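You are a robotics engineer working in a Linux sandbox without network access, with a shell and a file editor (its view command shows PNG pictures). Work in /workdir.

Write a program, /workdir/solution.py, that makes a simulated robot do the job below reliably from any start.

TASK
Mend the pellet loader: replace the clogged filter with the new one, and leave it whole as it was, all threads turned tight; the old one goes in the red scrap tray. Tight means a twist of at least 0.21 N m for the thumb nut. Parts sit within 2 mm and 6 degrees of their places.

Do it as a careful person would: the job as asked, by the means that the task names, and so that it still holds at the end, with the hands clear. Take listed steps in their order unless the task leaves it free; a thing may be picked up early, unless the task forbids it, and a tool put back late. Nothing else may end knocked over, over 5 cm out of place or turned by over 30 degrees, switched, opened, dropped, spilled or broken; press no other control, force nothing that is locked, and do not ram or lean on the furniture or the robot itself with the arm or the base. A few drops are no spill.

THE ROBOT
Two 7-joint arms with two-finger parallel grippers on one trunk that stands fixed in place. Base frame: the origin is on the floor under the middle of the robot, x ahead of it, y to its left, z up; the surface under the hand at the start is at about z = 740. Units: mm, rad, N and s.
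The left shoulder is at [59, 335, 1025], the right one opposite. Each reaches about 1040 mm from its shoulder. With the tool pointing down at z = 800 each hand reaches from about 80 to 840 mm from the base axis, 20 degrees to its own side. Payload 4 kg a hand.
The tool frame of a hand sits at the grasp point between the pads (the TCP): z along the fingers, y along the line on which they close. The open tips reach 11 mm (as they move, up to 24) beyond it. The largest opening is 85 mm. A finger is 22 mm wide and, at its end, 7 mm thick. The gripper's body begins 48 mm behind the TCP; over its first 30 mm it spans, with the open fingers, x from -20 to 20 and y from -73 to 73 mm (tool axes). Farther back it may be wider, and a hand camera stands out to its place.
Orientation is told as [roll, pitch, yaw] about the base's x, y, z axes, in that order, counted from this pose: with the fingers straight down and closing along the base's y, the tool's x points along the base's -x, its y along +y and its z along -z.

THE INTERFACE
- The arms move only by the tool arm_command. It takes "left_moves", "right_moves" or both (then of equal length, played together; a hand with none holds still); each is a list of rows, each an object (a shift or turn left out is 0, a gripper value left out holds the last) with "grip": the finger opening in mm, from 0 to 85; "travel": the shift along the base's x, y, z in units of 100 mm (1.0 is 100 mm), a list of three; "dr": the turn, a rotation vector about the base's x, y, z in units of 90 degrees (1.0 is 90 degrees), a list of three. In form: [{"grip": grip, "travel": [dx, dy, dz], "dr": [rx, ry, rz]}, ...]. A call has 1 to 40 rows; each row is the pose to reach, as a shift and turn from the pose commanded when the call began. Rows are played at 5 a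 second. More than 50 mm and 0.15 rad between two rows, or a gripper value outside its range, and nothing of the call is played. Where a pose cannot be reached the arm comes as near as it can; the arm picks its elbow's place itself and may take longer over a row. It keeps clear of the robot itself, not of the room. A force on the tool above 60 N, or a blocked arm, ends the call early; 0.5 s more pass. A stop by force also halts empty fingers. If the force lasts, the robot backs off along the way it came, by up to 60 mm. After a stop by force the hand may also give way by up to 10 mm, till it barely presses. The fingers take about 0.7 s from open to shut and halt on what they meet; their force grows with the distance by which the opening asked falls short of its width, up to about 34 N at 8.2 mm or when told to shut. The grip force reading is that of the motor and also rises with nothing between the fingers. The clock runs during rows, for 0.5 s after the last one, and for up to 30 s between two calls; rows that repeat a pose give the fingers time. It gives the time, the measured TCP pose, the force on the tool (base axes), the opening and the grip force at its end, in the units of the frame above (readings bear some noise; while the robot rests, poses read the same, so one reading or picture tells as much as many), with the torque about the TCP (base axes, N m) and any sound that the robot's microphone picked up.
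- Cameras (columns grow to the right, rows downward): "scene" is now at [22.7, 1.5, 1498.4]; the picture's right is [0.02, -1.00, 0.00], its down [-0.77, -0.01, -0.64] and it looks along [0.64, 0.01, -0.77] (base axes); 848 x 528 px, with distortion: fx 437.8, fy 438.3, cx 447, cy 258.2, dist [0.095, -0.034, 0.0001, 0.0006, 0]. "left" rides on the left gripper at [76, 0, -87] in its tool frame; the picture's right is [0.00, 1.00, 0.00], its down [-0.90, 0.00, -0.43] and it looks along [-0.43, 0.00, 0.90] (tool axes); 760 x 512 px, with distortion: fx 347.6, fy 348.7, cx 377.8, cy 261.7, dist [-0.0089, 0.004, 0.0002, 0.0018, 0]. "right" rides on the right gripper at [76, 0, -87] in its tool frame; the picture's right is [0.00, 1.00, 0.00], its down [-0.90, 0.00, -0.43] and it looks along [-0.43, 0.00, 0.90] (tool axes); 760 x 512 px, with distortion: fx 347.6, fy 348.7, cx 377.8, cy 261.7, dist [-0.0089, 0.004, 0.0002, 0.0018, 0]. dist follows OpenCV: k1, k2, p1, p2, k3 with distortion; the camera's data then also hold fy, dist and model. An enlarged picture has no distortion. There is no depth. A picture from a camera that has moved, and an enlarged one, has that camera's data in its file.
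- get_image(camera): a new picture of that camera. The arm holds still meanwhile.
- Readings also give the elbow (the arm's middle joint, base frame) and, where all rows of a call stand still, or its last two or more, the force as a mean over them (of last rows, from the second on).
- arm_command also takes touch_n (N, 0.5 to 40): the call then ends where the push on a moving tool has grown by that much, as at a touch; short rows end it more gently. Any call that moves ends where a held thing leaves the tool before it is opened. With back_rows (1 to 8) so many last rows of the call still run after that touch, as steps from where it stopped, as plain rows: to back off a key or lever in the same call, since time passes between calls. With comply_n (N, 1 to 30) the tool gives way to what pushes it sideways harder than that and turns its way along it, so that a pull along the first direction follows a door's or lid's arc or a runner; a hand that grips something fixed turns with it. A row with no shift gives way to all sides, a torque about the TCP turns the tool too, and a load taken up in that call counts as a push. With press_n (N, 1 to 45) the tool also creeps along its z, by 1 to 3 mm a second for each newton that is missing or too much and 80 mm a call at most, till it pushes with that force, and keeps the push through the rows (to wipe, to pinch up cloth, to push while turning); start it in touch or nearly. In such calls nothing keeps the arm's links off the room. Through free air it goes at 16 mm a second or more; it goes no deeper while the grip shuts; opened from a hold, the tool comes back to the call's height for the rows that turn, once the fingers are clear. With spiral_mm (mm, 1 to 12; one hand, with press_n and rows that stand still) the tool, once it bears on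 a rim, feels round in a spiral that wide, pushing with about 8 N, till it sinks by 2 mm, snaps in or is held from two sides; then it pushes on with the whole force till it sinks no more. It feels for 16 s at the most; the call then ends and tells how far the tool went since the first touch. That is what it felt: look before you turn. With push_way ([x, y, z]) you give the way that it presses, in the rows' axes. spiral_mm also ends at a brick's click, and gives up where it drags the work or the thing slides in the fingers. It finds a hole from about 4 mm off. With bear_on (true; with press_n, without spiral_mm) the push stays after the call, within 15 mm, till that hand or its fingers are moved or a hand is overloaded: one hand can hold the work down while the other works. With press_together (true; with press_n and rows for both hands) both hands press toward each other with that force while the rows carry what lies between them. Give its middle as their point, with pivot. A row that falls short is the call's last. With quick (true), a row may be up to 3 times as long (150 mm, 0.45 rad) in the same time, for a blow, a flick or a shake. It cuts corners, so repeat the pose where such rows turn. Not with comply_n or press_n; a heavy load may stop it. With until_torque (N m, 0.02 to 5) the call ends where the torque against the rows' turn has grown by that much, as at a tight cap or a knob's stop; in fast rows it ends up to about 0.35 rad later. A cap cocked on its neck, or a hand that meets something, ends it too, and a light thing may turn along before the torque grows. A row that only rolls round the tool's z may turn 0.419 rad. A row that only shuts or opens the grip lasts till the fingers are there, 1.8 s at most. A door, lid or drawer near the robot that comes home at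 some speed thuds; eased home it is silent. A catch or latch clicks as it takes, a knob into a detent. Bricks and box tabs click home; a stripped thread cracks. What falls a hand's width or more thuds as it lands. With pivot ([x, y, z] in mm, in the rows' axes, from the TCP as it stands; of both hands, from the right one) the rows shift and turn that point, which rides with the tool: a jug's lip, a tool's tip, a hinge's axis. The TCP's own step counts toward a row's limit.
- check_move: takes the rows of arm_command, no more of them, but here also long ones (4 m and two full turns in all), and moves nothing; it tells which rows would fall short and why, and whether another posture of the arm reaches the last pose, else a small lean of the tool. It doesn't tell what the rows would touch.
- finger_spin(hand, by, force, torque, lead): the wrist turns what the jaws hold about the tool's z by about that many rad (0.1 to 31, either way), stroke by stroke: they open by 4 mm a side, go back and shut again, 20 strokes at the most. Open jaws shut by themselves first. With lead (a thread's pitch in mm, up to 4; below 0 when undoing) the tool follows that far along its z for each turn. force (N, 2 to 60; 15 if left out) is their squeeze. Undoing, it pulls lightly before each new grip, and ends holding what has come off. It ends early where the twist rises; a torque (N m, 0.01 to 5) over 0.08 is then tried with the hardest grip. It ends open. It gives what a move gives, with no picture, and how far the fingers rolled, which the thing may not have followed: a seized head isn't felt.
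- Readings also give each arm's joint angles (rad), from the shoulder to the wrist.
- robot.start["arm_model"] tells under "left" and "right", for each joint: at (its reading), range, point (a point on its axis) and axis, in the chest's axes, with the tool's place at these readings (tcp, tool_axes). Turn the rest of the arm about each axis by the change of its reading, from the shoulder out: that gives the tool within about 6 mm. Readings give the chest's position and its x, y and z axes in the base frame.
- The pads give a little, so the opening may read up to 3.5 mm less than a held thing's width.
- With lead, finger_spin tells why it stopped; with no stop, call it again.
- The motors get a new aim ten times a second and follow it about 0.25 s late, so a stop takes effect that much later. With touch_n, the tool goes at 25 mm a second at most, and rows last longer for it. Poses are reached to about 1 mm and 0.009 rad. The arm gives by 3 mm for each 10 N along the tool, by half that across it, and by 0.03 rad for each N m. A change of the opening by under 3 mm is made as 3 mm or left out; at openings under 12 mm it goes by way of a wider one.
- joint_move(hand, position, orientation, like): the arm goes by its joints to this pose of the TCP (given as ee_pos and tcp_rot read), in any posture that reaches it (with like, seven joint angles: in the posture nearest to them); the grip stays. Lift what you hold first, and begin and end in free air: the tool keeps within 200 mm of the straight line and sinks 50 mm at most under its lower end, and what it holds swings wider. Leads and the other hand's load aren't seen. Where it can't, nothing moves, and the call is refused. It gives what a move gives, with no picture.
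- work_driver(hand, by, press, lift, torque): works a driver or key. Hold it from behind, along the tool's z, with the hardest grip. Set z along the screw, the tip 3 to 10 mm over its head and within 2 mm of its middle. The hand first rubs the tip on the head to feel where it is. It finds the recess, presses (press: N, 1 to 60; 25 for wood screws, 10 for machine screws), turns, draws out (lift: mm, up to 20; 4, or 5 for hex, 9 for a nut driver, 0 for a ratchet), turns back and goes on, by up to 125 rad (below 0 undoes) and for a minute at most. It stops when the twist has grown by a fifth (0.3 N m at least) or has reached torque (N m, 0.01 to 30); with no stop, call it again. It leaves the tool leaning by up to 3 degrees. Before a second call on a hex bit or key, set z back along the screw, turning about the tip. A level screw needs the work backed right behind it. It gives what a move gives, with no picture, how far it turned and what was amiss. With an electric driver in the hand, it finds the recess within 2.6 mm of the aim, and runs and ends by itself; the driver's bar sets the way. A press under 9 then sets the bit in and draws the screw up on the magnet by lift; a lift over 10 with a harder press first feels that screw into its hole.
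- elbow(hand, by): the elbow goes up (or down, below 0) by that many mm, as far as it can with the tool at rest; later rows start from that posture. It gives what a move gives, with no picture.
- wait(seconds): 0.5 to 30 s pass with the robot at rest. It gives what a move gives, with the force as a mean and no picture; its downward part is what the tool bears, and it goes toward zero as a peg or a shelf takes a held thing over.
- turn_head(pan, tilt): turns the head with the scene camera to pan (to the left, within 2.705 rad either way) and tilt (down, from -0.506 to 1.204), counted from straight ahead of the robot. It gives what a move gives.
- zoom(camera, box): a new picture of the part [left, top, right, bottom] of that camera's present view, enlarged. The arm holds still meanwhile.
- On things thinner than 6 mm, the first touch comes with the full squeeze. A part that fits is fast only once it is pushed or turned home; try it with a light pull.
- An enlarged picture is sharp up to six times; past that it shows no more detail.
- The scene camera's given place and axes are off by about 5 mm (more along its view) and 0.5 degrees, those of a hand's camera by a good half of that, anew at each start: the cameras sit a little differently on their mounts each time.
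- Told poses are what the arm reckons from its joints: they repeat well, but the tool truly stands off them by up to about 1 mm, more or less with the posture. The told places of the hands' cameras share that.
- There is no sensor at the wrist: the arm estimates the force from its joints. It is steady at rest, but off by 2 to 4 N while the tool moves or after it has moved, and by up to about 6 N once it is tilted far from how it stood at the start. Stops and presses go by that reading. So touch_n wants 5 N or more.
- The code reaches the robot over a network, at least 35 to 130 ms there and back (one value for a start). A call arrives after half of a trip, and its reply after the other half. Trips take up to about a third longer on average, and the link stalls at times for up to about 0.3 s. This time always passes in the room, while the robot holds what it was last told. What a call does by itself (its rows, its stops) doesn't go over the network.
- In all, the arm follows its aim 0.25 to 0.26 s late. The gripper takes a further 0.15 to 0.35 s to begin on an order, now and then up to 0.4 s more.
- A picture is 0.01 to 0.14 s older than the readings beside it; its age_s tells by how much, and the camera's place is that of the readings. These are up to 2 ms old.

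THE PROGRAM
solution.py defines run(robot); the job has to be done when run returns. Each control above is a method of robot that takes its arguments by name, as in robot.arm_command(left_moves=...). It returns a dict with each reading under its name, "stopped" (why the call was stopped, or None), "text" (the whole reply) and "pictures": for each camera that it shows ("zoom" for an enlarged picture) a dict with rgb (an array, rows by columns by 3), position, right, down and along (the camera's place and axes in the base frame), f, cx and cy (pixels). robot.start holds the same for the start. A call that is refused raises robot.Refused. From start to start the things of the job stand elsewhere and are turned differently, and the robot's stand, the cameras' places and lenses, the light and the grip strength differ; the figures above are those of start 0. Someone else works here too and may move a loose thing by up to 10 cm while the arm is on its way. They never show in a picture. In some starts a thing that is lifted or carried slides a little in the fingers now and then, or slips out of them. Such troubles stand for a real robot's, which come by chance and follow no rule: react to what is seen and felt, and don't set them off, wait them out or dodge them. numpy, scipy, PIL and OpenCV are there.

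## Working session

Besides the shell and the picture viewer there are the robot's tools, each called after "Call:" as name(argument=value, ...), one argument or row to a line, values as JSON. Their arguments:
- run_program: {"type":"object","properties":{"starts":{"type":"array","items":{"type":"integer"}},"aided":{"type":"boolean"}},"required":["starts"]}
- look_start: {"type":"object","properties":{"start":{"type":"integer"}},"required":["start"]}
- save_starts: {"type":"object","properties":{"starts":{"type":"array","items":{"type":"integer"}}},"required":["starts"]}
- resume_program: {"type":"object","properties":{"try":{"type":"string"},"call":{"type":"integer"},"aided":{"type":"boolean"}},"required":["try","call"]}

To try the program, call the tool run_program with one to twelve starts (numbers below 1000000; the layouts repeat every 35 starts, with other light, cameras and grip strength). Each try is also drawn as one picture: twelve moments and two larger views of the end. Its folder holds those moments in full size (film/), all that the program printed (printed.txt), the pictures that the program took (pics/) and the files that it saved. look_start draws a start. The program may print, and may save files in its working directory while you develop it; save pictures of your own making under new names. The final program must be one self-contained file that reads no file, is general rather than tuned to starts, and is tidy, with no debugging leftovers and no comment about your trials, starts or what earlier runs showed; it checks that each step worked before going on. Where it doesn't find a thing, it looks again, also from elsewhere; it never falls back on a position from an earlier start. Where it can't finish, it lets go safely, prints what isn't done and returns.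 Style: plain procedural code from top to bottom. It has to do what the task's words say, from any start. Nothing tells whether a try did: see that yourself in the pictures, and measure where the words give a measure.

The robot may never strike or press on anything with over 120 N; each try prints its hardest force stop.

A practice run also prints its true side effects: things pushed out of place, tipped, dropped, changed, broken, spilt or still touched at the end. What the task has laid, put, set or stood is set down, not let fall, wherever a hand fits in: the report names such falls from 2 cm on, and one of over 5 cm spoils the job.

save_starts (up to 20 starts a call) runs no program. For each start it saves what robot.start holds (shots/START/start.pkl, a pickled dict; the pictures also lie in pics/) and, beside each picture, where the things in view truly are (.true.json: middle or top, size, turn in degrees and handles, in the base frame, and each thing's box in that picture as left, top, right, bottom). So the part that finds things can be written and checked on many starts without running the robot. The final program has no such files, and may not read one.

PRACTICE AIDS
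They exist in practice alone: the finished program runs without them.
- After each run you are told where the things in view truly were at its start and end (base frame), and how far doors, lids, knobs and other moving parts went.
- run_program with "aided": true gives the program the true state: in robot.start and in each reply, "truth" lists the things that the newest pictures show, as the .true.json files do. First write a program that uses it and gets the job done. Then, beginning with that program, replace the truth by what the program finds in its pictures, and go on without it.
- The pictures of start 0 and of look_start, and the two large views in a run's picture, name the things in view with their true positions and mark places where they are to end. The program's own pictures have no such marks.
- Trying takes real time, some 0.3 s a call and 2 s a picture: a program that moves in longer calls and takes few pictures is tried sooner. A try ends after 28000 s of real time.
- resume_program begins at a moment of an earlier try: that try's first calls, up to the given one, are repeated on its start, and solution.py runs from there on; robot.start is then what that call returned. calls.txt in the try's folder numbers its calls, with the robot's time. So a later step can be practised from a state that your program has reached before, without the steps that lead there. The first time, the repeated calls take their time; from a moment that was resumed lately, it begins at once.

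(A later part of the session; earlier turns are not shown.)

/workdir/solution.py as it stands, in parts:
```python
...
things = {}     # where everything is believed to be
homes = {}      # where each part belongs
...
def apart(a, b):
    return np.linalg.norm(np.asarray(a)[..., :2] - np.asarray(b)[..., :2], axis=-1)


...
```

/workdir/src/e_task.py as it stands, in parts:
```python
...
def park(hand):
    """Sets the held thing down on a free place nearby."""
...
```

```bash
cd /workdir && cat src/e_task.py
```

```text
# ---------------------------------------------------------------- taking and setting down

TILTS = (0, 0.1, 0.2, 0.28, 0.35, 0.45, 0.55, 0.65, 0.75)
HOVER = 45.0
BACK = 170.0            # the table is free up to this far behind the loader's middle


def opening(kind):
    return PARTS[kind]["width"] + 20


def pinch_state(thing, heading, tilt):
    return np.array([*(thing["at"] + PARTS[thing["kind"]]["hold"] * UP), heading, tilt])


def pose_costs(hand, name, thing, headings, tilt):
    """How awkward each heading is for having the fingers round the thing; infinite where they cannot be."""
    body, cylinders = body_points(opening(thing["kind"])), obstacles(name)
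    cylinders = cylinders[apart(cylinders, thing["at"]) < 220]
    rise = max(HOVER, STUD_TOP + 10 - thing["at"][2] if apart(thing["at"], things["housing"]["at"]) < 60 else 0)
    costs = np.full(len(headings), np.inf)
    for k, heading in enumerate(headings):
        state, askew = pinch_state(thing, heading, tilt), abs(wrap(heading - outward(hand, thing["at"])))
        if askew < 2.2 - 1.5 * tilt and in_reach(hand, state) and in_reach(hand, raised(state, rise)):
            points = state[:3] + body @ tool_axes(state).T
            level, height = gaps(points, cylinders)
            room = level[height < 1.5].min(initial=16)
            if room > 1 and points[:, 2].min() > TABLE + 1:
                behind = max(0, points[:, 0].max() - things["housing"]["at"][0] - BACK)
                costs[k] = 2 * tilt + 0.3 * askew + (16 - room) / 6 + behind / 40
    return costs


def plan(hand, name, target=None, tilts=TILTS):
    """The best heading and tilt to take a thing with, so that it can also be put at the target."""
    thing, best = things[name], (np.inf, None)
    headings = outward(hand, thing["at"]) + np.arange(-2.1, 2.2, 0.15)
    for tilt in tilts:
        if 2 * tilt > best[0]:
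            break
        costs = pose_costs(hand, name, thing, headings, tilt)
        if target and np.isfinite(costs).any():
            there = pose_costs(hand, name, target, headings + wrap(yaw_of(target["rot"] @ thing["rot"].T)), tilt)
            costs += there if thing["kind"] in ("lid", "cover") else there.min()
        if costs.min() < best[0]:
            best = (costs.min(), (headings[np.argmin(costs)], tilt))
    return best[1]


def hover_and_see(hand, name, heading, tilt):
    """Goes over a thing and looks at it; tells whether it stands where it was believed to."""
    thing = things[name]
    use(hand)
    travel(hand, raised(pinch_state(thing, heading, tilt), HOVER), opening(thing["kind"]))
    pic = look(hand)
    notice(pic, name)
    seen = sight(name, pic, 30) or (sight(name, pic, 150, TABLE) if thing["at"][2] < TABLE + 5 else None)
    if seen is None:
        things[name] = dict(thing, lost=True)
        return False
    log("seen", name, seen["at"], yaw_of(seen["rot"]), seen["match"])  #D
    if hand == "right" and thing["at"][2] > TABLE + 5:
        # The seated filter's place is known, so this tells how the right camera sits.
        world[hand]["fix"][:3] += np.array([pic["right"], pic["down"], pic["along"]]) @ (thing["at"] - seen["at"] - seen["off"])
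        return True
    things[name] = seen
    return apart(seen["at"], thing["at"]) < 12


def take(hand, name, choose):
    """Grips a thing with the heading and tilt that choose gives; it is looked at twice on the way."""
    part = PARTS[things[name]["kind"]]
    for _ in range(8):
        if things[name].get("lost"):
            search(name)
        stance = choose()
        if stance is None:
            return False
        if not hover_and_see(hand, name, *stance):
            continue
        thing = things[name]
        state = pinch_state(thing, *stance)
        play(hand, [raised(state, HOVER - 5)] + line(raised(state, HOVER - 5), state, 15) + [state])
        if measured(hand)[2] > state[2] + 3:
            raise Setback(f"the fingers met something on their way round the {name}")
        seen = locate(look(hand), thing, 6, (-3, 0, 3))
        log("between", name, seen["at"] - thing["at"], seen["off"][2], seen["match"])  #D
        if seen["match"] > 0.4 and apart(seen["at"], thing["at"]) < 6:
            set_grip(hand, 0)
            if abs(reading(hand, "grip_width") - part["width"]) < 4:
                hold(hand, name, thing)
                world[hand]["held"]["at"][1] = 0
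                return True
            set_grip(hand, opening(thing["kind"]))
    raise Setback(f"the {name} could not be gripped")


def let_go(hand):
    """Takes the load off the held thing, opens and draws up."""
    state, kind = world[hand]["state"].copy(), world[hand]["held"]["kind"]
    state[2] = measured(hand)[2] - 0.5
    move(hand, state)
    put_away(hand)
    set_grip(hand, opening(kind))
    move(hand, raised(state, HOVER), 25)


def free_spot(hand, near):
    """The free place on the table for the held thing that is nearest to a point and well within reach."""
    held, loader = world[hand]["held"], things["housing"]["at"]
    radius = max(np.hypot(x, y) + r for x, y, r, _, _ in PARTS[held["kind"]]["solids"])
    x, y = np.meshgrid(np.arange(-300, BACK - 80 - radius, 10), np.arange(-400, 450, 10))
    places = loader + np.column_stack([x.ravel(), y.ravel(), 0 * x.ravel()])
    level, height = gaps(places, obstacles(held["name"]))
    room = (level - radius - np.where(height < -32, 65, 45)).min(1)
    for blocked in world["blocked"]:
        room = np.minimum(room, apart(places, blocked) - 2 * radius - 50)
    beyond = np.maximum(np.abs(apart(places, SHOULDER["left"]) - 510) - 170, apart(places, SHOULDER[hand]) - 760)
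    return places[np.argmin(apart(places, near) + 20 * np.maximum(-room, 0) + 20 * np.maximum(beyond, 0))]


def carrying_heading(hand, foot, wanted):
    """The heading nearest to the wanted one with which the hand can bring its load to this point."""
    out = outward(hand, foot)
    for askew in np.clip(wrap(wanted - out), -1.5, 1.5) * np.linspace(1, 0, 8):
        if in_reach(hand, raised(carrying_state(hand, foot, out + askew), 36)):
            break
    return out + askew


def set_down(hand, foot, heading):
    """Lowers the held thing till it bears, and lets go."""
    state = carrying_state(hand, foot, heading)
    for depth in range(4, 24, 4):
        play(hand, line(world[hand]["state"], raised(state, 8), 15) * (depth == 4)
             + line(raised(state, 12 - depth), raised(state, -depth), 5))
        if measured(hand)[2] > state[2] - depth + 1.8:
            break
    log("set down", held_pose(hand)["at"])  #D
    name = world[hand]["held"]["name"]
    if held_pose(hand)["at"][2] > foot[2] + 14:
        world["blocked"].append(foot)
        raise Setback(f"something is under the {name}")
    let_go(hand)
    things[name]["at"][2] = foot[2]
    seen = sight(name, look(hand), 30)
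    things[name] = seen or dict(things[name], lost=True)


def park(hand):
    """Sets the held thing down on a free place nearby."""
    start, held = world[hand]["state"], world[hand]["held"]
    for _ in range(3):
        foot = free_spot(hand, start)
        heading = carrying_heading(hand, foot, outward(hand, foot) if held["kind"] == "nut" else start[3])
        travel(hand, carrying_state(hand, foot + 36 * UP, heading))
        pic = look(hand)
        check_hold(hand, pic)
        notice(pic, held["name"])
        if apart(free_spot(hand, start), foot) < 15:
            break
    set_down(hand, foot, heading)


def fetch(hand, name, target, tilts=TILTS):
    """Takes a thing so that it can be put at the target; if that cannot be done at once, it is first brought nearer."""
    for _ in range(3):
        if take(hand, name, lambda: plan(hand, name, target, tilts)):
            return
        helper = hand if plan(hand, name) else "right" if hand == "left" else "left"
        if not take(helper, name, lambda: plan(helper, name)):
            break
        park(helper)
    raise Setback(f"there is no way to get the fingers round the {name}")


def on_table(name):
    if things[name].get("lost"):
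        search(name)
    return things[name]["at"][2] < TABLE + 5


def lower_into_place(name, heading, holds=lambda state: True):
    """Brings the held part over its place and lowers it, trying a little to each side where it bears too early."""
    home, part = homes[name], PARTS[homes[name]["kind"]]
    over = np.array([*home["at"][:2], part["entry"]])
    travel("left", carrying_state("left", over + UP * max(10, STUD_TOP + 8 - part["entry"]), heading))
    shifts = [np.zeros(3)] + [r * toward(a) for r, n in ((2, 6), (4, 10)) for a in np.linspace(0, 2 * np.pi, n, endpoint=False)]
    for shift in shifts:
        if check_hold("left", look("left")) > 4.5:
            raise Setback(f"the {name} has shifted in the fingers")
        if name == "lid":
            heading = measured("left")[3] + wrap(yaw_of(home["rot"] @ held_pose("left")["rot"].T), 2 * np.pi / 3)
        state = carrying_state("left", over + shift, heading)
        if not in_reach("left", state, REACH + 14):
            break
        move("left", raised(state, 4), 15)
        state -= (measured("left") - raised(state, 4)) * [0.7, 0.7, 0, 0.7, 0]
        move("left", raised(state, -5.5), 3.5)
        log("try", name, shift, held_pose("left")["at"] - over, reading("left", "contact_force"))  #D
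        if home["kind"] == "nut":
            if held_pose("left")["at"][2] < part["entry"] - 1.1 and holds(state):
                return
        elif held_pose("left")["at"][2] < part["entry"] - 2.7:
            move("left", raised(state, part["seat"] - part["entry"] - 4), 4)
            log("seated", name, held_pose("left")["at"] - home["at"])  #D
            if held_pose("left")["at"][2] < part["seat"] + 3:
                return
        move("left", raised(world["left"]["state"], state[2] + 8 - world["left"]["state"][2]), 10)
    raise Setback(f"the {name} does not go into its place")


# ---------------------------------------------------------------- thumb nuts

def nut_stance(name):
    """How the hand works a nut: its heading, its tilt, and the two headings between which it can turn."""
    stud = homes[name]["at"]
    out = outward("left", stud)
    for tilt, sweep in ((0, 2.4), (0.15, 0.85), (0.25, 0.85), (0.35, 0.85)):
        if in_reach("left", np.array([stud[0], stud[1], STUD_TOP + 18, out + sweep, tilt])):
            break
    radial = stud - things["housing"]["at"]
    return out + np.clip(wrap(np.arctan2(radial[1], radial[0]) - out, np.pi), -sweep, sweep), tilt, out - sweep, out + sweep


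def swing(heading, rise=0.0):
    """Turns the left hand about the upright axis of the nut; rise lifts or presses it meanwhile."""
    arm = world["left"]
    start, tilted = arm["state"], abs(arm["state"][4]) > 0.01
    states = line(raised(start, rise / 2), start + [0, 0, rise, heading - start[3], 0], spin=0.25 if tilted else 0.4)
    if arm["held"]:
        for state in states:
            state[:3] += (tool_axes(start) - tool_axes(state)) @ arm["held"]["at"]
    play("left", [raised(start, rise / 2)] + states, quick=tilted)


def regrip(name, risen, heading):
    """Opens, turns to this heading and shuts on the nut, which stands that far over its seat."""
    state = pinch_state(homes[name], world["left"]["state"][3], nut_stance(name)[1])
    if reading("left", "grip_width") < 34:
        set_grip("left", 39)
    move("left", raised(state, risen), grip=39)
    swing(heading)
    set_grip("left", 0)
    if abs(reading("left", "grip_width") - PARTS["nut"]["width"]) > 4:
        things[name] = dict(things[name], lost=True)
        raise Setback(f"the {name} is not on its stud")


def roll(name, risen, rounds):
    """Spins a loose nut by circling the open pads round its rim; rounds above zero undo it."""
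    heading, tilt = nut_stance(name)[:2]
    set_grip("left", 39)
    move("left", raised(pinch_state(homes[name], world["left"]["state"][3], tilt), risen))
    swing(heading)
    set_grip("left", 35)
    state, axes = world["left"]["state"], turn(UP * heading)
    corners = [state + [*(axes @ [x, -y * np.sign(rounds), 0]), 0, 0] for x, y in ((10, 9.5), (-10, 9.5), (-10, -9.5), (10, -9.5))]
    play("left", corners * abs(rounds) + [state, state])


def nut_rise(name, expected):
    """How far over its seat the camera sees the nut between the open fingers, or None."""
    pic, heading = look("left"), world["left"]["state"][3]
    axes = turn(UP * heading)
    guess = rough_fit(pic, dict(homes[name], at=homes[name]["at"] + expected * UP), 5, axes[:, 1:] * [0.4, 1])
    seen = fit(pic, guess, (0.3, 1, 3, 0, 0, 0.2), axes)
    log("rise", name, expected, seen["at"] - homes[name]["at"], seen["match"])  #D
    return seen["at"][2] - homes[name]["at"][2] if seen["match"] > 0.45 else None


def unscrew(name):
    """Undoes a nut and ends holding it just over its stud."""
    heading, tilt, low, high = nut_stance(name)
    risen = things[name].get("risen")
    if risen is None:
        if not hover_and_see("left", name, heading, tilt):
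            raise Setback(f"the {name} is not on its stud")
        homes[name] = thing_at("nut", things[name]["at"])
        move("left", pinch_state(homes[name], heading, tilt), 15)
        regrip(name, 0, (low + high) / 2 - 0.85)
        things[name]["risen"] = 0
        swing((low + high) / 2 + 0.85)
        log("loose", reading("left", "ft_torque"))  #D
        risen = 0.3
        for _ in range(3):
            rounds = int((THREAD - 0.4 - risen) / 0.48)
            if rounds > 0:
                roll(name, risen, rounds)
                risen = np.clip(nut_rise(name, risen + 0.4 * rounds) or risen + 0.48 * rounds, 0, THREAD)
    else:
        travel("left", raised(pinch_state(homes[name], heading, tilt), HOVER), 39)
    for _ in range(int(1.3 * THREAD / RISE_PER_RAD / (high - low)) + 2):
        things[name]["risen"] = risen
        regrip(name, risen, low)
        before = measured("left")[2]
        swing(high, 5)
        risen = min(risen + RISE_PER_RAD * (high - low), THREAD)
        log("stroke", risen, measured("left")[2] - before, reading("left", "contact_force"), reading("left", "grip_width"))  #D
        if measured("left")[2] > before + 3.2:
            foot = homes[name]["at"] + UP * (THREAD - RISE_PER_RAD * (high - low) / 2 + measured("left")[2] - before)
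            hold("left", name, thing_at("nut", foot))
            move("left", raised(world["left"]["state"], 5))
            if measured("left")[2] > before + 7:
                return
            world["left"]["held"] = None
    raise Setback(f"the {name} does not come off")


def start_thread(name, state):
    """Turns the nut that has sunk onto its stud, and tells by a light pull whether the thread has taken."""
    low = nut_stance(name)[2]
    swing(max(low, state[3] - 3))
    before, pressed = measured("left")[2], world["left"]["state"]
    move("left", raised(pressed, before + 4.5 - pressed[2]))
    log("pull", name, held_pose("left")["at"] - homes[name]["at"], measured("left")[2] - before, reading("left", "contact_force"))  #D
    if measured("left")[2] < before + 2.5:
        return True
    move("left", raised(world["left"]["state"], 6))
    swing(state[3])
    return False


def twist(name):
    """The torque on the left hand about the nut's axis."""
    lever = (reading("left", "ee_pos") - homes[name]["at"]) / 1000
    return (reading("left", "ft_torque") + np.cross(lever, reading("left", "contact_force")))[2]


def tighten(name):
    """Turns a seated nut in small steps till it resists well beyond tight; tells whether it did."""
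    _, _, low, high = nut_stance(name)
    start = (low + high) / 2 + 0.75
    set_grip("left", 39)
    move("left", pinch_state(homes[name], world["left"]["state"][3], world["left"]["state"][4]))
    swing(start + 0.1)
    swing(start)
    idle, twists = twist(name), []
    set_grip("left", 0)
    for step in range(1, 27):
        play("left", [pinch_state(homes[name], start - 0.06 * step, world["left"]["state"][4])])
        twists.append(twist(name))
        if step > 2 and min(twists[-1], twists[-2] + 0.12) - max(idle, 0.05) > TIGHT + 0.24:
            break
    set_grip("left", 39)
    log("tighten", name, idle, np.array(twists), twist(name))  #D
    look("left")  #D
    return np.sort(twists)[-2] - max(idle, twist(name), 0) > TIGHT + 0.05


# ---------------------------------------------------------------- the job

def remove(name):
    """Takes a part off the loader and parks it."""
    if on_table(name):
        return
    if name in NUTS:
        unscrew(name)
    else:
        fetch("left", name, None)
        if name == "lid" and apart(things[name]["at"], homes[name]["at"]) < 2:
            log("lid home", things[name]["at"] - homes[name]["at"], yaw_of(things[name]["rot"]), yaw_of(homes[name]["rot"]))  #D
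    park("left")
    if not on_table(name):
        raise Setback(f"the {name} is still on the loader")


def see_tray(pic):
    """Brings the tray's place up to date from a picture; tells whether it shows the tray."""
    guesses = [things["tray"], spot_tray(pic, things["tray"]["at"], 260)]
    found = [fit(pic, rough_fit(pic, guess, 25), (9, 9, 4, 0, 0, 0.1), reaches=(6, 4, 3, 2)) for guess in guesses if guess]
    seen = max(found, key=lambda t: t["match"])
    log("tray", seen["at"], yaw_of(seen["rot"]), seen["match"])  #D
    if seen["match"] > 0.45:
        things["tray"] = thing_at("tray", [*seen["at"][:2], TABLE], yaw_of(seen["rot"]))
    return seen["match"] > 0.45


def in_tray(name):
    tray = things["tray"]
    return on_table(name) and (np.abs((things[name]["at"] - tray["at"]) @ tray["rot"])[:2] < [55, 40]).all()


def scrap(name):
    """Sets the clogged filter down in the scrap tray."""
    if in_tray(name):
        return
    fetch("right", name, thing_at(name, things["tray"]["at"] + 4 * UP))
    for _ in range(5):
        foot = things["tray"]["at"] + 4 * UP
        heading = outward("right", foot)
        travel("right", carrying_state("right", foot + 42 * UP, heading))
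        pic = look("right")
        check_hold("right", pic)
        if not see_tray(pic):
            travel("right", carrying_state("right", foot - 150 * toward(heading) + 90 * UP, heading))
            see_tray(look("scene"))
        elif apart(things["tray"]["at"], foot) < 8:
            set_down("right", foot, heading)
            break
    if world["right"]["held"] or not in_tray(name):
        raise Setback(f"the {name} is not in the tray")


def install(name):
    """Puts the new filter, the cover or the lid into its place."""
    fetch("left", name, homes[name], TILTS[:5])
    pose, state = held_pose("left"), world["left"]["state"]
    wanted = state[3] + wrap(yaw_of(homes[name]["rot"] @ pose["rot"].T)) if name != "new filter" else outward("left", homes[name]["at"])
    lower_into_place(name, wanted)
    let_go("left")
    things[name] = dict(homes[name])
    seen = fit(look("left"), things[name], spread=(3, 3, 5, 0.03, 0.03, 0.1))
    log("installed", name, seen["at"] - homes[name]["at"], seen["rot"][:2, 2], seen["match"])  #D
    if seen["match"] < 0.4 or np.linalg.norm(seen["at"] - homes[name]["at"]) > 5:
        things[name]["lost"] = True
        raise Setback(f"the {name} does not sit right")


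def fasten(name):
    """Puts a nut on its stud, runs it down and turns it tight."""
    heading, tilt, low, high = nut_stance(name)
    if things[name].get("risen") is None:
        fetch("left", name, None, (tilt,))
        lower_into_place(name, max(heading, low + 1), lambda state: start_thread(name, state))
        move("left", raised(world["left"]["state"], measured("left")[2] - world["left"]["state"][2]))
        put_away("left")
        things[name] = dict(homes[name], risen=THREAD - 0.3)
        for _ in range(1 if high - low > 3 else 2):
            regrip(name, things[name]["risen"], min(high, low + 3.2))
            swing(low, -2)
    else:
        travel("left", raised(pinch_state(homes[name], heading, tilt), HOVER), 39)
    for rounds in (20, 8, 8, 8):
        roll(name, 1, -rounds)
        risen = nut_rise(name, 0)
        things[name]["risen"] = 0
        if (risen is None or risen < 1.5) and tighten(name):
            move("left", raised(world["left"]["state"], HOVER))
            return
    raise Setback(f"the {name} does not get tight")


def empty_hands():
    """Sets down what a hand still holds, or opens it, and draws it up."""
    for hand in SHOULDER:
        arm = world[hand]
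        if arm["held"]:
            park(hand)
        elif arm["state"][2] < TABLE + 180:
            set_grip(hand, max(reading(hand, "grip_width"), 39))
            move(hand, raised(arm["state"], HOVER))


def persist(step, *args):
    """Does a step, trying again after each setback."""
    for attempt in range(6):
        try:
            checkpoint(step, args, attempt)  #D
            if attempt:
                empty_hands()
            return step(*args)
        except Setback as setback:
            print(f"{' '.join([step.__name__, *args])}: {setback}")
    raise Setback("giving up")


def run(robot):
    things.clear()
    homes.clear()
    world.update(robot=robot, reply=robot.start, blocked=[])
    for hand in SHOULDER:
        world[hand] = dict(held=None, fix=np.zeros(6))
    steps = [(unfold, "left"), (unfold, "right"), (find_spares,), (find_loader,), (calibrate,)]
    steps += [(remove, name) for name in NUTS + ["lid", "cover"]] + [(scrap, "old filter")]
    steps += [(install, name) for name in ("new filter", "cover", "lid")] + [(fasten, name) for name in NUTS]
    steps = begin(robot, steps)  #D
    try:
        while steps:
            persist(*steps[0])
            steps.pop(0)
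        print("The new filter is in, the loader is closed and tight, and the clogged filter is in the tray.")
    except (Setback, robot.Refused) as trouble:
        print(f"Not done ({trouble}):", ", ".join(" ".join([step.__name__, *args]) for step, *args in steps))
    try:
        persist(empty_hands)
        for hand in SHOULDER:
            persist(use, hand)
    except (Setback, robot.Refused) as trouble:
        print("The hands could not be drawn clear:", trouble)
    finish()  #D
```

```bash
cd /workdir && ls dev runs && cat dev/build.py dev/drops.py dev/off.py dev/summ.py && cat dev/debug*.py 2>/dev/null
```

```text
dev:
build.py
debug.py
drops.py
e1.py
e2.py
e3.py
e4.py
e5.py
lib0.py
lib1.py
mont.py
off.py
summ.py
t1.py
t2.py
t3.py
t4.py
t5.py
t6.py
t7.py
t8.py
t9.py
vis0.py

runs:
002_start1
004_start1
005_start0
006_start0
007_start0
007_start28
008_start0
008_start1
008_start2
008_start3
008_start4
008_start5
009_start0
010_start0
011_start0
012_start0
013_start0
014_start0
015_start0
016_start0
016_start22
016_start28
016_start7
017_start0
017_start22
017_start28
017_start7
018_start0
018_start22
018_start28
018_start7
019_start36
019_start37
019_start38
019_start39
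019_start40
019_start41
019_start43
019_start44
019_start45
019_start58
019_start65
019_start67
020_start46
020_start47
020_start48
020_start49
020_start50
020_start51
020_start52
020_start53
020_start54
020_start55
020_start56
020_start59
"""build.py [final] | [resume=TRY:STEP[:ATTEMPT]] [stop=STEP] [extra=file]"""
import sys,pickle,base64,glob
src=''.join(open(f).read() for f in sorted(glob.glob('/workdir/src/*.py')))
opt=dict(a.split('=') for a in sys.argv[1:] if '=' in a)
def loadall(f):
    out=[]
    with open(f,'rb') as h:
        while True:
            try: out.append(pickle.load(h))
            except EOFError: return out
if 'final' in sys.argv:
    src=''.join(l for l in src.splitlines(True) if not l.rstrip().endswith('#D'))
else:
    cfg=''
    if 'stop' in opt: cfg+='DBG["stop"]=%r\n'%(tuple(opt['stop'].split(',')),)
    if 'resume' in opt:
        t,step,*k=opt['resume'].split(':')
        st=[s for s in loadall(f'/workdir/runs/{t}/checkpoints.pkl') if s['step']==tuple(step.split(','))][int(k[0]) if k else 0]
        cfg+='DBG["resume"]=%r\n'%base64.b64encode(pickle.dumps(st)).decode(); print('resume',t,'call',st['calls'])
    src+=open('/workdir/dev/debug.py').read().replace('#CONFIG',cfg)
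    if 'extra' in opt: src+=open(opt['extra']).read()
open('/workdir/solution.py','w').write(src); compile(src,'solution.py','exec'); print(len(src.splitlines()),'lines')

import random
DBG["most"] = 30
_play = play
def play(hand, states, grip=None, quick=False):
    held = world[hand]["held"]
    if held and len(states) > 3 and DBG.get("carry") and DBG.get("dropped", {}).get(held["name"], 0) < DBG.get("again", 2):
        for k, st in enumerate(states):
            foot = st[:3] + tool_axes(st) @ held["at"]
            if k > 1 and foot[2] > TABLE + 20 and random.random() < DBG.get("hazard", 1 / 35):
                DBG.setdefault("dropped", {})[held["name"]] = DBG.get("dropped", {}).get(held["name"], 0) + 1
                arm = world[hand]; real = world["robot"].arm_command
                def fake(**kw):
                    rows = kw[hand + "_moves"]; rows[k]["grip"] = PARTS[held["kind"]]["width"] + 8.0
                    return real(**kw)
                world["robot"].arm_command = fake
                _play(hand, states[:k + 2], grip, quick)
                del world["robot"].arm_command
                log("DROP", held["name"], foot, "r", apart(foot, things["housing"]["at"]))
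                try:
                    _play(hand, [arm["state"]] * 2)
                    if reading(hand, "grip_width") > 0: _play(hand, [raised(arm["state"], 30)] * 2)
                finally:
                    name = put_away(hand); things[name] = dict(thing_at(held["kind"], foot), lost=True)
                    r = world["robot"].get_image(camera=hand); r2 = world["robot"].get_image(camera="scene")
                    tn = {"nut": "thumb nut", "lid": "housing lid", "cover": "filter cover", "old filter": "clogged filter"}.get(held["kind"], held["kind"])
                    keep(hand, r["pictures"][hand]); keep("scene", r2["pictures"]["scene"])
                    c = [t for t in r["truth"] + r2["truth"] if t["name"] == tn and "centre" in t]
                    t = min(c, key=lambda t: apart(t["centre"], foot)) if c else None
                    log("LANDED", name, t and (t["centre"], t["foot_top_z"], "tilt", t["tilt"], "moved", round(apart(t["centre"], foot))))
                raise Setback("dropped")
    return _play(hand, states, grip, quick)
_travel = travel
def travel(hand, goal, grip=None):
    DBG["carry"] = True
    try: return _travel(hand, goal, grip)
    finally: DBG["carry"] = False
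import glob,pickle,sys,time,copy
from PIL import Image
exec(''.join(open(f).read() for f in sorted(glob.glob('/workdir/src/*.py'))))
np.set_printoptions(precision=2,suppress=True,linewidth=200)
VERB=[False]
def log(*a):
    if VERB[0]: print(*a)
def loadall(f):
    out=[]
    with open(f,'rb') as h:
        while True:
            try: out.append(pickle.load(h))
            except EOFError: return out
def shots(run):
    S=loadall(f'/workdir/runs/{run}/shots.pkl'); F=[f for f in glob.glob(f'/workdir/runs/{run}/pics/*.png')]
    F=sorted(F,key=lambda f:int(f.split('/')[-1].split('_')[0]))[-len(S):]
    for s,f in zip(S,F): s['file']=f; s['run']=run
    return S
def raw(s):
    rgb=np.array(Image.open(s['file']).convert('RGB')); assert int(rgb.astype(np.int64).sum())==s['sum'],s['file']
    return dict(s['pic'],rgb=rgb)
def pic_of(s,fix=None):
    things.clear(); things.update(copy.deepcopy(s['things'])); homes.clear(); homes.update(s['homes'])
    if s['camera']=='scene': return prepared(raw(s))
    return prepared(corrected(raw(s),s['fix'] if fix is None else fix),*s['pose'],s['width'])
def draw(pic,ts,half=None,label=''):
    im=(255*(pic['rgb']/255.)**.6).astype('u1'); im=cv2.resize(im,None,fx=2,fy=2,interpolation=cv2.INTER_CUBIC)
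    cs,_=cv2.findContours(cv2.resize((pic['free']<.5).astype('u1'),None,fx=2,fy=2),cv2.RETR_LIST,cv2.CHAIN_APPROX_SIMPLE); cv2.drawContours(im,cs,-1,(255,255,0),1)
    for t in ts:
        for u in outline(pic,t)[1]: cv2.circle(im,tuple(np.round(u*2+.5).astype(int)),1,(255,0,0) if t['kind']!='cover' else (0,0,255),-1)
    if half:
        u=(project(pic,ts[0]['at']+UP*PARTS[ts[0]['kind']]['height']/2)*2).astype(int); x=np.clip(u[0]-half,0,im.shape[1]-2*half); y=np.clip(u[1]-half,0,im.shape[0]-2*half); im=im[y:y+2*half,x:x+2*half]
    im=np.ascontiguousarray(im); cv2.putText(im,label,(3,int(im.shape[1]/22)),0,im.shape[1]/600,(255,0,255),1+im.shape[1]//700)
    return im
def sheet(ims,cols,size=500):
    ims=[cv2.resize(i,(size,int(size*i.shape[0]/i.shape[1])),interpolation=cv2.INTER_AREA) for i in ims]; h=max(i.shape[0] for i in ims)
    W=np.zeros((h*((len(ims)+cols-1)//cols),size*cols,3),'u1')
    for k,i in enumerate(ims): W[k//cols*h:k//cols*h+i.shape[0],k%cols*size:(k%cols+1)*size]=i
    Image.fromarray(W).save('/workdir/pics/m.png')
import sys,glob,re,numpy as np
num=lambda s:[float(x) for x in re.findall(r'-?\d+\.?\d*',s.replace('float64',''))]
M={}
for d in sorted(glob.glob(f'/workdir/runs/{sys.argv[1]}*')):
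    print('==',d.split('/')[-1]); prev=''; T=[]; yaw=None
    for l in open(d+'/log.txt'):
        l=l.rstrip().replace('np.float64',''); w=l.split(); k=w[2]; show=False
        if k=='truth':
            m=re.search(r"'thumb nut', \[[^\]]*\], [\d.]+, (-?[\d.]+)",l); y=float(m.group(1)) if m else None
            if prev.split()[2]=='tighten' and y is not None and yaw is not None: T[-1]+=' %d°'%((yaw-y)%360)
            yaw=y
        if k=='STEP' and w[-1]!='0': show=True
        if k in('TEXT','NOTICE','DROP','LANDED') or k=='settle' and '-s' in sys.argv: show=True
        kind=w[3] if len(w)>3 else ''
        if k in('seen','between','installed','rise','tray','calibrated') and 'old' not in w[-1]:
            m=float(w[-1]); M.setdefault((k,kind if k not in('tray','calibrated') else ''),[]).append(m); show|=m<.47
        if k=='hold':
            v=num(l[l.index('['):]); M.setdefault((k,kind),[]).append(max(v[6:8])); show|=np.linalg.norm(v[:3])>3 or max(v[6:8])<.47
            if show and 'truth' in prev: print('     ',prev[prev.index('truth'):prev.index('hand')][:170])
        if k=='try': show=any(num(l[l.index('['):l.index(']')]))
        if k=='tighten': v=num(l[l.index('nut')+5:]); T.append('%.2f/%.2f n%d'%(sorted(v[1:-1])[-1]-max(v[0],v[-1],0),sorted(v[1:-1])[-2]-max(v[0],v[-1],0),len(v)-2))
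        if k=='set': v=num(l[l.index('['):]); show=min(abs(v[2]-740),abs(v[2]-744))>1.6
        if show: print(l[:210])
        prev=l
    print('   tight',' | '.join(T))
print({' '.join(k):'%.2f-%.2f'%(min(v),np.median(v)) for k,v in M.items()})


# ---------------------------------------------------------------- debugging only
import pickle, base64, copy
np.set_printoptions(precision=2, suppress=True, linewidth=220)
DBG = dict(calls=0, shots=[], resume=None, only=None, stop=None)
#CONFIG


class Counter:
    def __init__(self, robot):
        self.robot = robot

    def __getattr__(self, name):
        f = getattr(self.robot, name)
        if name in ("start", "Refused"):
            return f
        def call(**kw):
            r = f(**kw)
            DBG["calls"] += 1
            DBG["last"] = r
            return r
        return call


def fmt(x):
    if isinstance(x, (float, np.floating)):
        return "%.3f" % x
    return str(x)


def log(*a):
    with open("log.txt", "a") as f:
        print("%6.1f #%d" % (world["reply"].get("clock", 0), DBG["calls"]), *[fmt(x) for x in a], file=f)


def remark(hand):
    r = world["reply"]
    extra = [l for l in r["text"].split("\n") if l and not l.startswith(("left", "right", "chest", "head", "clock", "truth"))]
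    if extra:
        log("TEXT", extra, measured(hand), reading(hand, "contact_force"), reading(hand, "grip_width"))


def keep(camera, pic):
    truth = DBG["last"].get("truth")
    shot = dict(n=DBG["calls"], camera=camera, pic={k: v for k, v in pic.items() if k != "rgb"}, truth=truth, things=copy.deepcopy(things), homes=copy.deepcopy(homes), clock=world["reply"].get("clock"))
    shot["sum"] = int(pic["rgb"].astype(np.int64).sum())
    if camera != "scene":
        shot.update(pose=tool_pose(camera), width=reading(camera, "grip_width"), fix=world[camera]["fix"], held=copy.deepcopy(world[camera]["held"]))
    with open("shots.pkl", "ab") as f:
        pickle.dump(shot, f)
    if truth and camera != "scene":
        p = tool_pose(camera)[0]
        near = [t for t in truth if "centre" in t and apart(t["centre"], p) < 25]
        log("  truth", [(t["name"], t["centre"], t["foot_top_z"][0], t["yaw"], t["tilt"]) for t in near], "hand", measured(camera))


def checkpoint(step, args, attempt):
    log("STEP", step.__name__, args, attempt)
    DBG["setbacks"] = DBG.get("setbacks", 0) + (attempt > 0)
    if (DBG["setbacks"] > DBG.get("most", 4) or attempt > DBG.get("tries", 3)) and step.__name__ not in ("empty_hands", "use"):
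        raise Setback("debug abort")
    if all("state" in world[h] for h in SHOULDER):
        state = dict(calls=DBG["calls"], step=(step.__name__, *args), things=things, homes=homes, hands={h: world[h] for h in SHOULDER})
        with open("checkpoints.pkl", "ab") as f:
            pickle.dump(state, f)


def begin(robot, steps):
    world["robot"] = Counter(robot)
    names = [(s[0].__name__, *s[1:]) for s in steps]
    if DBG["stop"]:
        steps = steps[:names.index(DBG["stop"])]
    if DBG["resume"]:
        state = pickle.loads(base64.b64decode(DBG["resume"]))
        things.update(state["things"]); homes.update(state["homes"]); world.update(state["hands"]); DBG["calls"] = state["calls"]
        world["reply"] = world["robot"].wait(seconds=0.5)
        steps = steps[names.index(state["step"]):]
    return steps


def finish():
    look("scene")
    log("END")
```

```bash
cd /workdir && python3 dev/build.py final && grep -n "log(\|keep(\|#D" solution.py | head; cp -r src src_021
```

```text
Traceback (most recent call last):
  File "/workdir/dev/build.py", line 22, in <module>
    open('/workdir/solution.py','w').write(src); compile(src,'solution.py','exec'); print(len(src.splitlines()),'lines')
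                                                 ~~~~~~~^^^^^^^^^^^^^^^^^^^^^^^^^^
  File "solution.py", line 1064
    park("left")
IndentationError: expected an indented block after 'if' statement on line 1063
```

Call:
run_program(
  starts=[60,61,62,64,66,68,69,81],
)

```text
start 60: the program crashed; ended at 0 s after 0 calls; force stops 0; side effects: none; picture: runs/021_start60/film.png
truly, at the start (base frame, mm): new filter middle [543.0, 203.0, 776.0], turned -73.0 degrees; housing lid middle [673.0, 200.0, 851.0], turned -90.0 degrees; thumb nut middle [740.0, 200.0, 834.0], turned -90.0 degrees; thumb nut middle [620.0, 269.0, 834.0], turned -90.0 degrees; thumb nut middle [620.0, 131.0, 834.0], turned -90.0 degrees; red scrap tray top [623.0, -48.0, 744.0], turned -20.0 degrees
truly, at the end (base frame, mm): new filter middle [543.0, 203.0, 776.0], turned -73.0 degrees; housing lid middle [673.0, 200.0, 851.0], turned -90.0 degrees; thumb nut middle [740.0, 200.0, 834.0], turned -90.0 degrees; thumb nut middle [620.0, 269.0, 834.0], turned -90.0 degrees; thumb nut middle [620.0, 131.0, 834.0], turned -90.0 degrees; red scrap tray top [623.0, -48.0, 744.0], turned -20.0 degrees
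Traceback (most recent call last):
  File "solution.py", line 1064
    park("left")
IndentationError: expected an indented block after 'if' statement on line 1063

start 61: the program crashed; ended at 0 s after 0 calls; force stops 0; side effects: none; picture: runs/021_start61/film.png
truly, at the start (base frame, mm): new filter middle [458.0, -93.0, 776.0], turned 57.0 degrees; housing lid middle [673.0, 100.0, 851.0], turned -90.0 degrees; thumb nut middle [740.0, 100.0, 834.0], turned -90.0 degrees; thumb nut middle [620.0, 169.0, 834.0], turned -90.0 degrees; thumb nut middle [620.0, 31.0, 834.0], turned -90.0 degrees; red scrap tray top [700.0, -230.0, 744.0], turned -90.0 degrees; scrap tray middle [700.0, -230.0, 757.0], turned -90.0 degrees
truly, at the end (base frame, mm): new filter middle [458.0, -93.0, 776.0], turned 57.0 degrees; housing lid middle [673.0, 100.0, 851.0], turned -90.0 degrees; thumb nut middle [740.0, 100.0, 834.0], turned -90.0 degrees; thumb nut middle [620.0, 169.0, 834.0], turned -90.0 degrees; thumb nut middle [620.0, 31.0, 834.0], turned -90.0 degrees; red scrap tray top [700.0, -230.0, 744.0], turned -90.0 degrees; scrap tray middle [700.0, -230.0, 757.0], turned -90.0 degrees
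Traceback (most recent call last):
  File "solution.py", line 1064
    park("left")
IndentationError: expected an indented block after 'if' statement on line 1063

start 62: the program crashed; ended at 0 s after 0 calls; force stops 0; side effects: none; picture: runs/021_start62/film.png
truly, at the start (base frame, mm): new filter middle [538.0, -168.0, 776.0], turned -172.0 degrees; housing lid middle [673.0, 100.0, 851.0], turned -90.0 degrees; thumb nut middle [740.0, 100.0, 834.0], turned -90.0 degrees; thumb nut middle [620.0, 170.0, 834.0], turned -90.0 degrees; thumb nut middle [620.0, 31.0, 834.0], turned -90.0 degrees; red scrap tray top [700.0, -230.0, 744.0], turned -90.0 degrees; scrap tray middle [700.0, -230.0, 757.0], turned -90.0 degrees
truly, at the end (base frame, mm): new filter middle [538.0, -168.0, 776.0], turned -172.0 degrees; housing lid middle [673.0, 100.0, 851.0], turned -90.0 degrees; thumb nut middle [740.0, 100.0, 834.0], turned -90.0 degrees; thumb nut middle [620.0, 170.0, 834.0], turned -90.0 degrees; thumb nut middle [620.0, 31.0, 834.0], turned -90.0 degrees; red scrap tray top [700.0, -230.0, 744.0], turned -90.0 degrees; scrap tray middle [700.0, -230.0, 757.0], turned -90.0 degrees
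Traceback (most recent call last):
  File "solution.py", line 1064
    park("left")
IndentationError: expected an indented block after 'if' statement on line 1063

start 64: the program crashed; ended at 0 s after 0 calls; force stops 0; side effects: none; picture: runs/021_start64/film.png
truly, at the start (base frame, mm): new filter middle [513.0, 27.0, 776.0], turned 106.0 degrees; housing lid middle [673.0, 0.0, 851.0], turned -90.0 degrees; thumb nut middle [740.0, 0.0, 834.0], turned -90.0 degrees; thumb nut middle [620.0, 70.0, 834.0], turned -90.0 degrees; thumb nut middle [620.0, -69.0, 834.0], turned -90.0 degrees; red scrap tray top [643.0, -193.0, 744.0], turned 140.0 degrees
truly, at the end (base frame, mm): new filter middle [513.0, 27.0, 776.0], turned 106.0 degrees; housing lid middle [673.0, 0.0, 851.0], turned -90.0 degrees; thumb nut middle [740.0, 0.0, 834.0], turned -90.0 degrees; thumb nut middle [620.0, 70.0, 834.0], turned -90.0 degrees; thumb nut middle [620.0, -69.0, 834.0], turned -90.0 degrees; red scrap tray top [643.0, -193.0, 744.0], turned 140.0 degrees
Traceback (most recent call last):
  File "solution.py", line 1064
    park("left")
IndentationError: expected an indented block after 'if' statement on line 1063

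start 66: the program crashed; ended at 0 s after 0 calls; force stops 0; side effects: none; picture: runs/021_start66/film.png
truly, at the start (base frame, mm): new filter middle [556.0, -79.0, 776.0], turned 56.0 degrees; housing lid middle [723.0, 150.0, 851.0], turned -90.0 degrees; thumb nut middle [790.0, 150.0, 834.0], turned -90.0 degrees; thumb nut middle [670.0, 219.0, 834.0], turned -90.0 degrees; thumb nut middle [670.0, 81.0, 834.0], turned -90.0 degrees; red scrap tray top [750.0, -180.0, 744.0], turned -90.0 degrees
truly, at the end (base frame, mm): new filter middle [556.0, -79.0, 776.0], turned 56.0 degrees; housing lid middle [723.0, 150.0, 851.0], turned -90.0 degrees; thumb nut middle [790.0, 150.0, 834.0], turned -90.0 degrees; thumb nut middle [670.0, 219.0, 834.0], turned -90.0 degrees; thumb nut middle [670.0, 81.0, 834.0], turned -90.0 degrees; red scrap tray top [750.0, -180.0, 744.0], turned -90.0 degrees
Traceback (most recent call last):
  File "solution.py", line 1064
    park("left")
IndentationError: expected an indented block after 'if' statement on line 1063

start 68: the program crashed; ended at 0 s after 0 calls; force stops 0; side effects: none; picture: runs/021_start68/film.png
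truly, at the start (base frame, mm): new filter middle [549.0, 128.0, 776.0], turned -52.0 degrees; housing lid middle [673.0, 0.0, 851.0], turned -90.0 degrees; thumb nut middle [740.0, 0.0, 834.0], turned -90.0 degrees; thumb nut middle [620.0, 69.0, 834.0], turned -90.0 degrees; thumb nut middle [620.0, -69.0, 834.0], turned -90.0 degrees; red scrap tray top [700.0, -330.0, 744.0], turned -90.0 degrees
truly, at the end (base frame, mm): new filter middle [549.0, 128.0, 776.0], turned -52.0 degrees; housing lid middle [673.0, 0.0, 851.0], turned -90.0 degrees; thumb nut middle [740.0, 0.0, 834.0], turned -90.0 degrees; thumb nut middle [620.0, 69.0, 834.0], turned -90.0 degrees; thumb nut middle [620.0, -69.0, 834.0], turned -90.0 degrees; red scrap tray top [700.0, -330.0, 744.0], turned -90.0 degrees
Traceback (most recent call last):
  File "solution.py", line 1064
    park("left")
IndentationError: expected an indented block after 'if' statement on line 1063

start 69: the program crashed; ended at 0 s after 0 calls; force stops 0; side effects: none; picture: runs/021_start69/film.png
truly, at the start (base frame, mm): new filter middle [571.0, 129.0, 776.0], turned 105.0 degrees; housing lid middle [723.0, 150.0, 851.0], turned -90.0 degrees; thumb nut middle [790.0, 150.0, 834.0], turned -90.0 degrees; thumb nut middle [670.0, 220.0, 834.0], turned -90.0 degrees; thumb nut middle [670.0, 81.0, 834.0], turned -90.0 degrees; red scrap tray top [657.0, -73.0, 744.0], turned 35.0 degrees; scrap tray middle [657.0, -73.0, 757.0], turned 35.0 degrees
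truly, at the end (base frame, mm): new filter middle [571.0, 129.0, 776.0], turned 105.0 degrees; housing lid middle [723.0, 150.0, 851.0], turned -90.0 degrees; thumb nut middle [790.0, 150.0, 834.0], turned -90.0 degrees; thumb nut middle [670.0, 220.0, 834.0], turned -90.0 degrees; thumb nut middle [670.0, 81.0, 834.0], turned -90.0 degrees; red scrap tray top [657.0, -73.0, 744.0], turned 35.0 degrees; scrap tray middle [657.0, -73.0, 757.0], turned 35.0 degrees
Traceback (most recent call last):
  File "solution.py", line 1064
    park("left")
IndentationError: expected an indented block after 'if' statement on line 1063

start 81: the program crashed; ended at 0 s after 0 calls; force stops 0; side effects: none; picture: runs/021_start81/film.png
truly, at the start (base frame, mm): new filter middle [747.0, -46.0, 776.0], turned 175.0 degrees; housing lid middle [673.0, 100.0, 851.0], turned -90.0 degrees; thumb nut middle [740.0, 100.0, 834.0], turned -90.0 degrees; thumb nut middle [620.0, 170.0, 834.0], turned -90.0 degrees; thumb nut middle [620.0, 31.0, 834.0], turned -90.0 degrees; red scrap tray top [618.0, -165.0, 744.0], turned 100.0 degrees; scrap tray middle [618.0, -165.0, 757.0], turned 100.0 degrees
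truly, at the end (base frame, mm): new filter middle [747.0, -46.0, 776.0], turned 175.0 degrees; housing lid middle [673.0, 100.0, 851.0], turned -90.0 degrees; thumb nut middle [740.0, 100.0, 834.0], turned -90.0 degrees; thumb nut middle [620.0, 170.0, 834.0], turned -90.0 degrees; thumb nut middle [620.0, 31.0, 834.0], turned -90.0 degrees; red scrap tray top [618.0, -165.0, 744.0], turned 100.0 degrees; scrap tray middle [618.0, -165.0, 757.0], turned 100.0 degrees
Traceback (most recent call last):
  File "solution.py", line 1064
    park("left")
IndentationError: expected an indented block after 'if' statement on line 1063
```

```bash
cd /workdir && python3 - <<'E'
s=open('src/e_task.py').read()
a=s.index('        if name == "lid" and apart(things[name]["at"], homes[name]["at"]) < 2:')
b=s.index('    park("left")\n    if not on_table')
s=s[:a]+s[b:]
open('src/e_task.py','w').write(s)
s=open('dev/build.py').read()
s=s.replace("open('/workdir/solution.py','w').write(src); compile(src,'solution.py','exec');","compile(src,'solution.py','exec'); open('/workdir/solution.py','w').write(src);")
open('dev/build.py','w').write(s)
E
python3 dev/build.py final && python3 -m pyflakes solution.py; python3 -c "
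import runpy; g=runpy.run_path('solution.py'); print('ok', callable(g['run']))"; grep -n "log(\|keep(\|#D\|remark\|checkpoint" solution.py; rm -rf src_021; cp -r src src_021
```

```text
1186 lines
ok True
324:    return dict(pic, free=free, log=np.log(cv2.GaussianBlur(pic["rgb"].astype(np.float32), (0, 0), 0.8) + 8))
python3.13: No module named pyflakes
```

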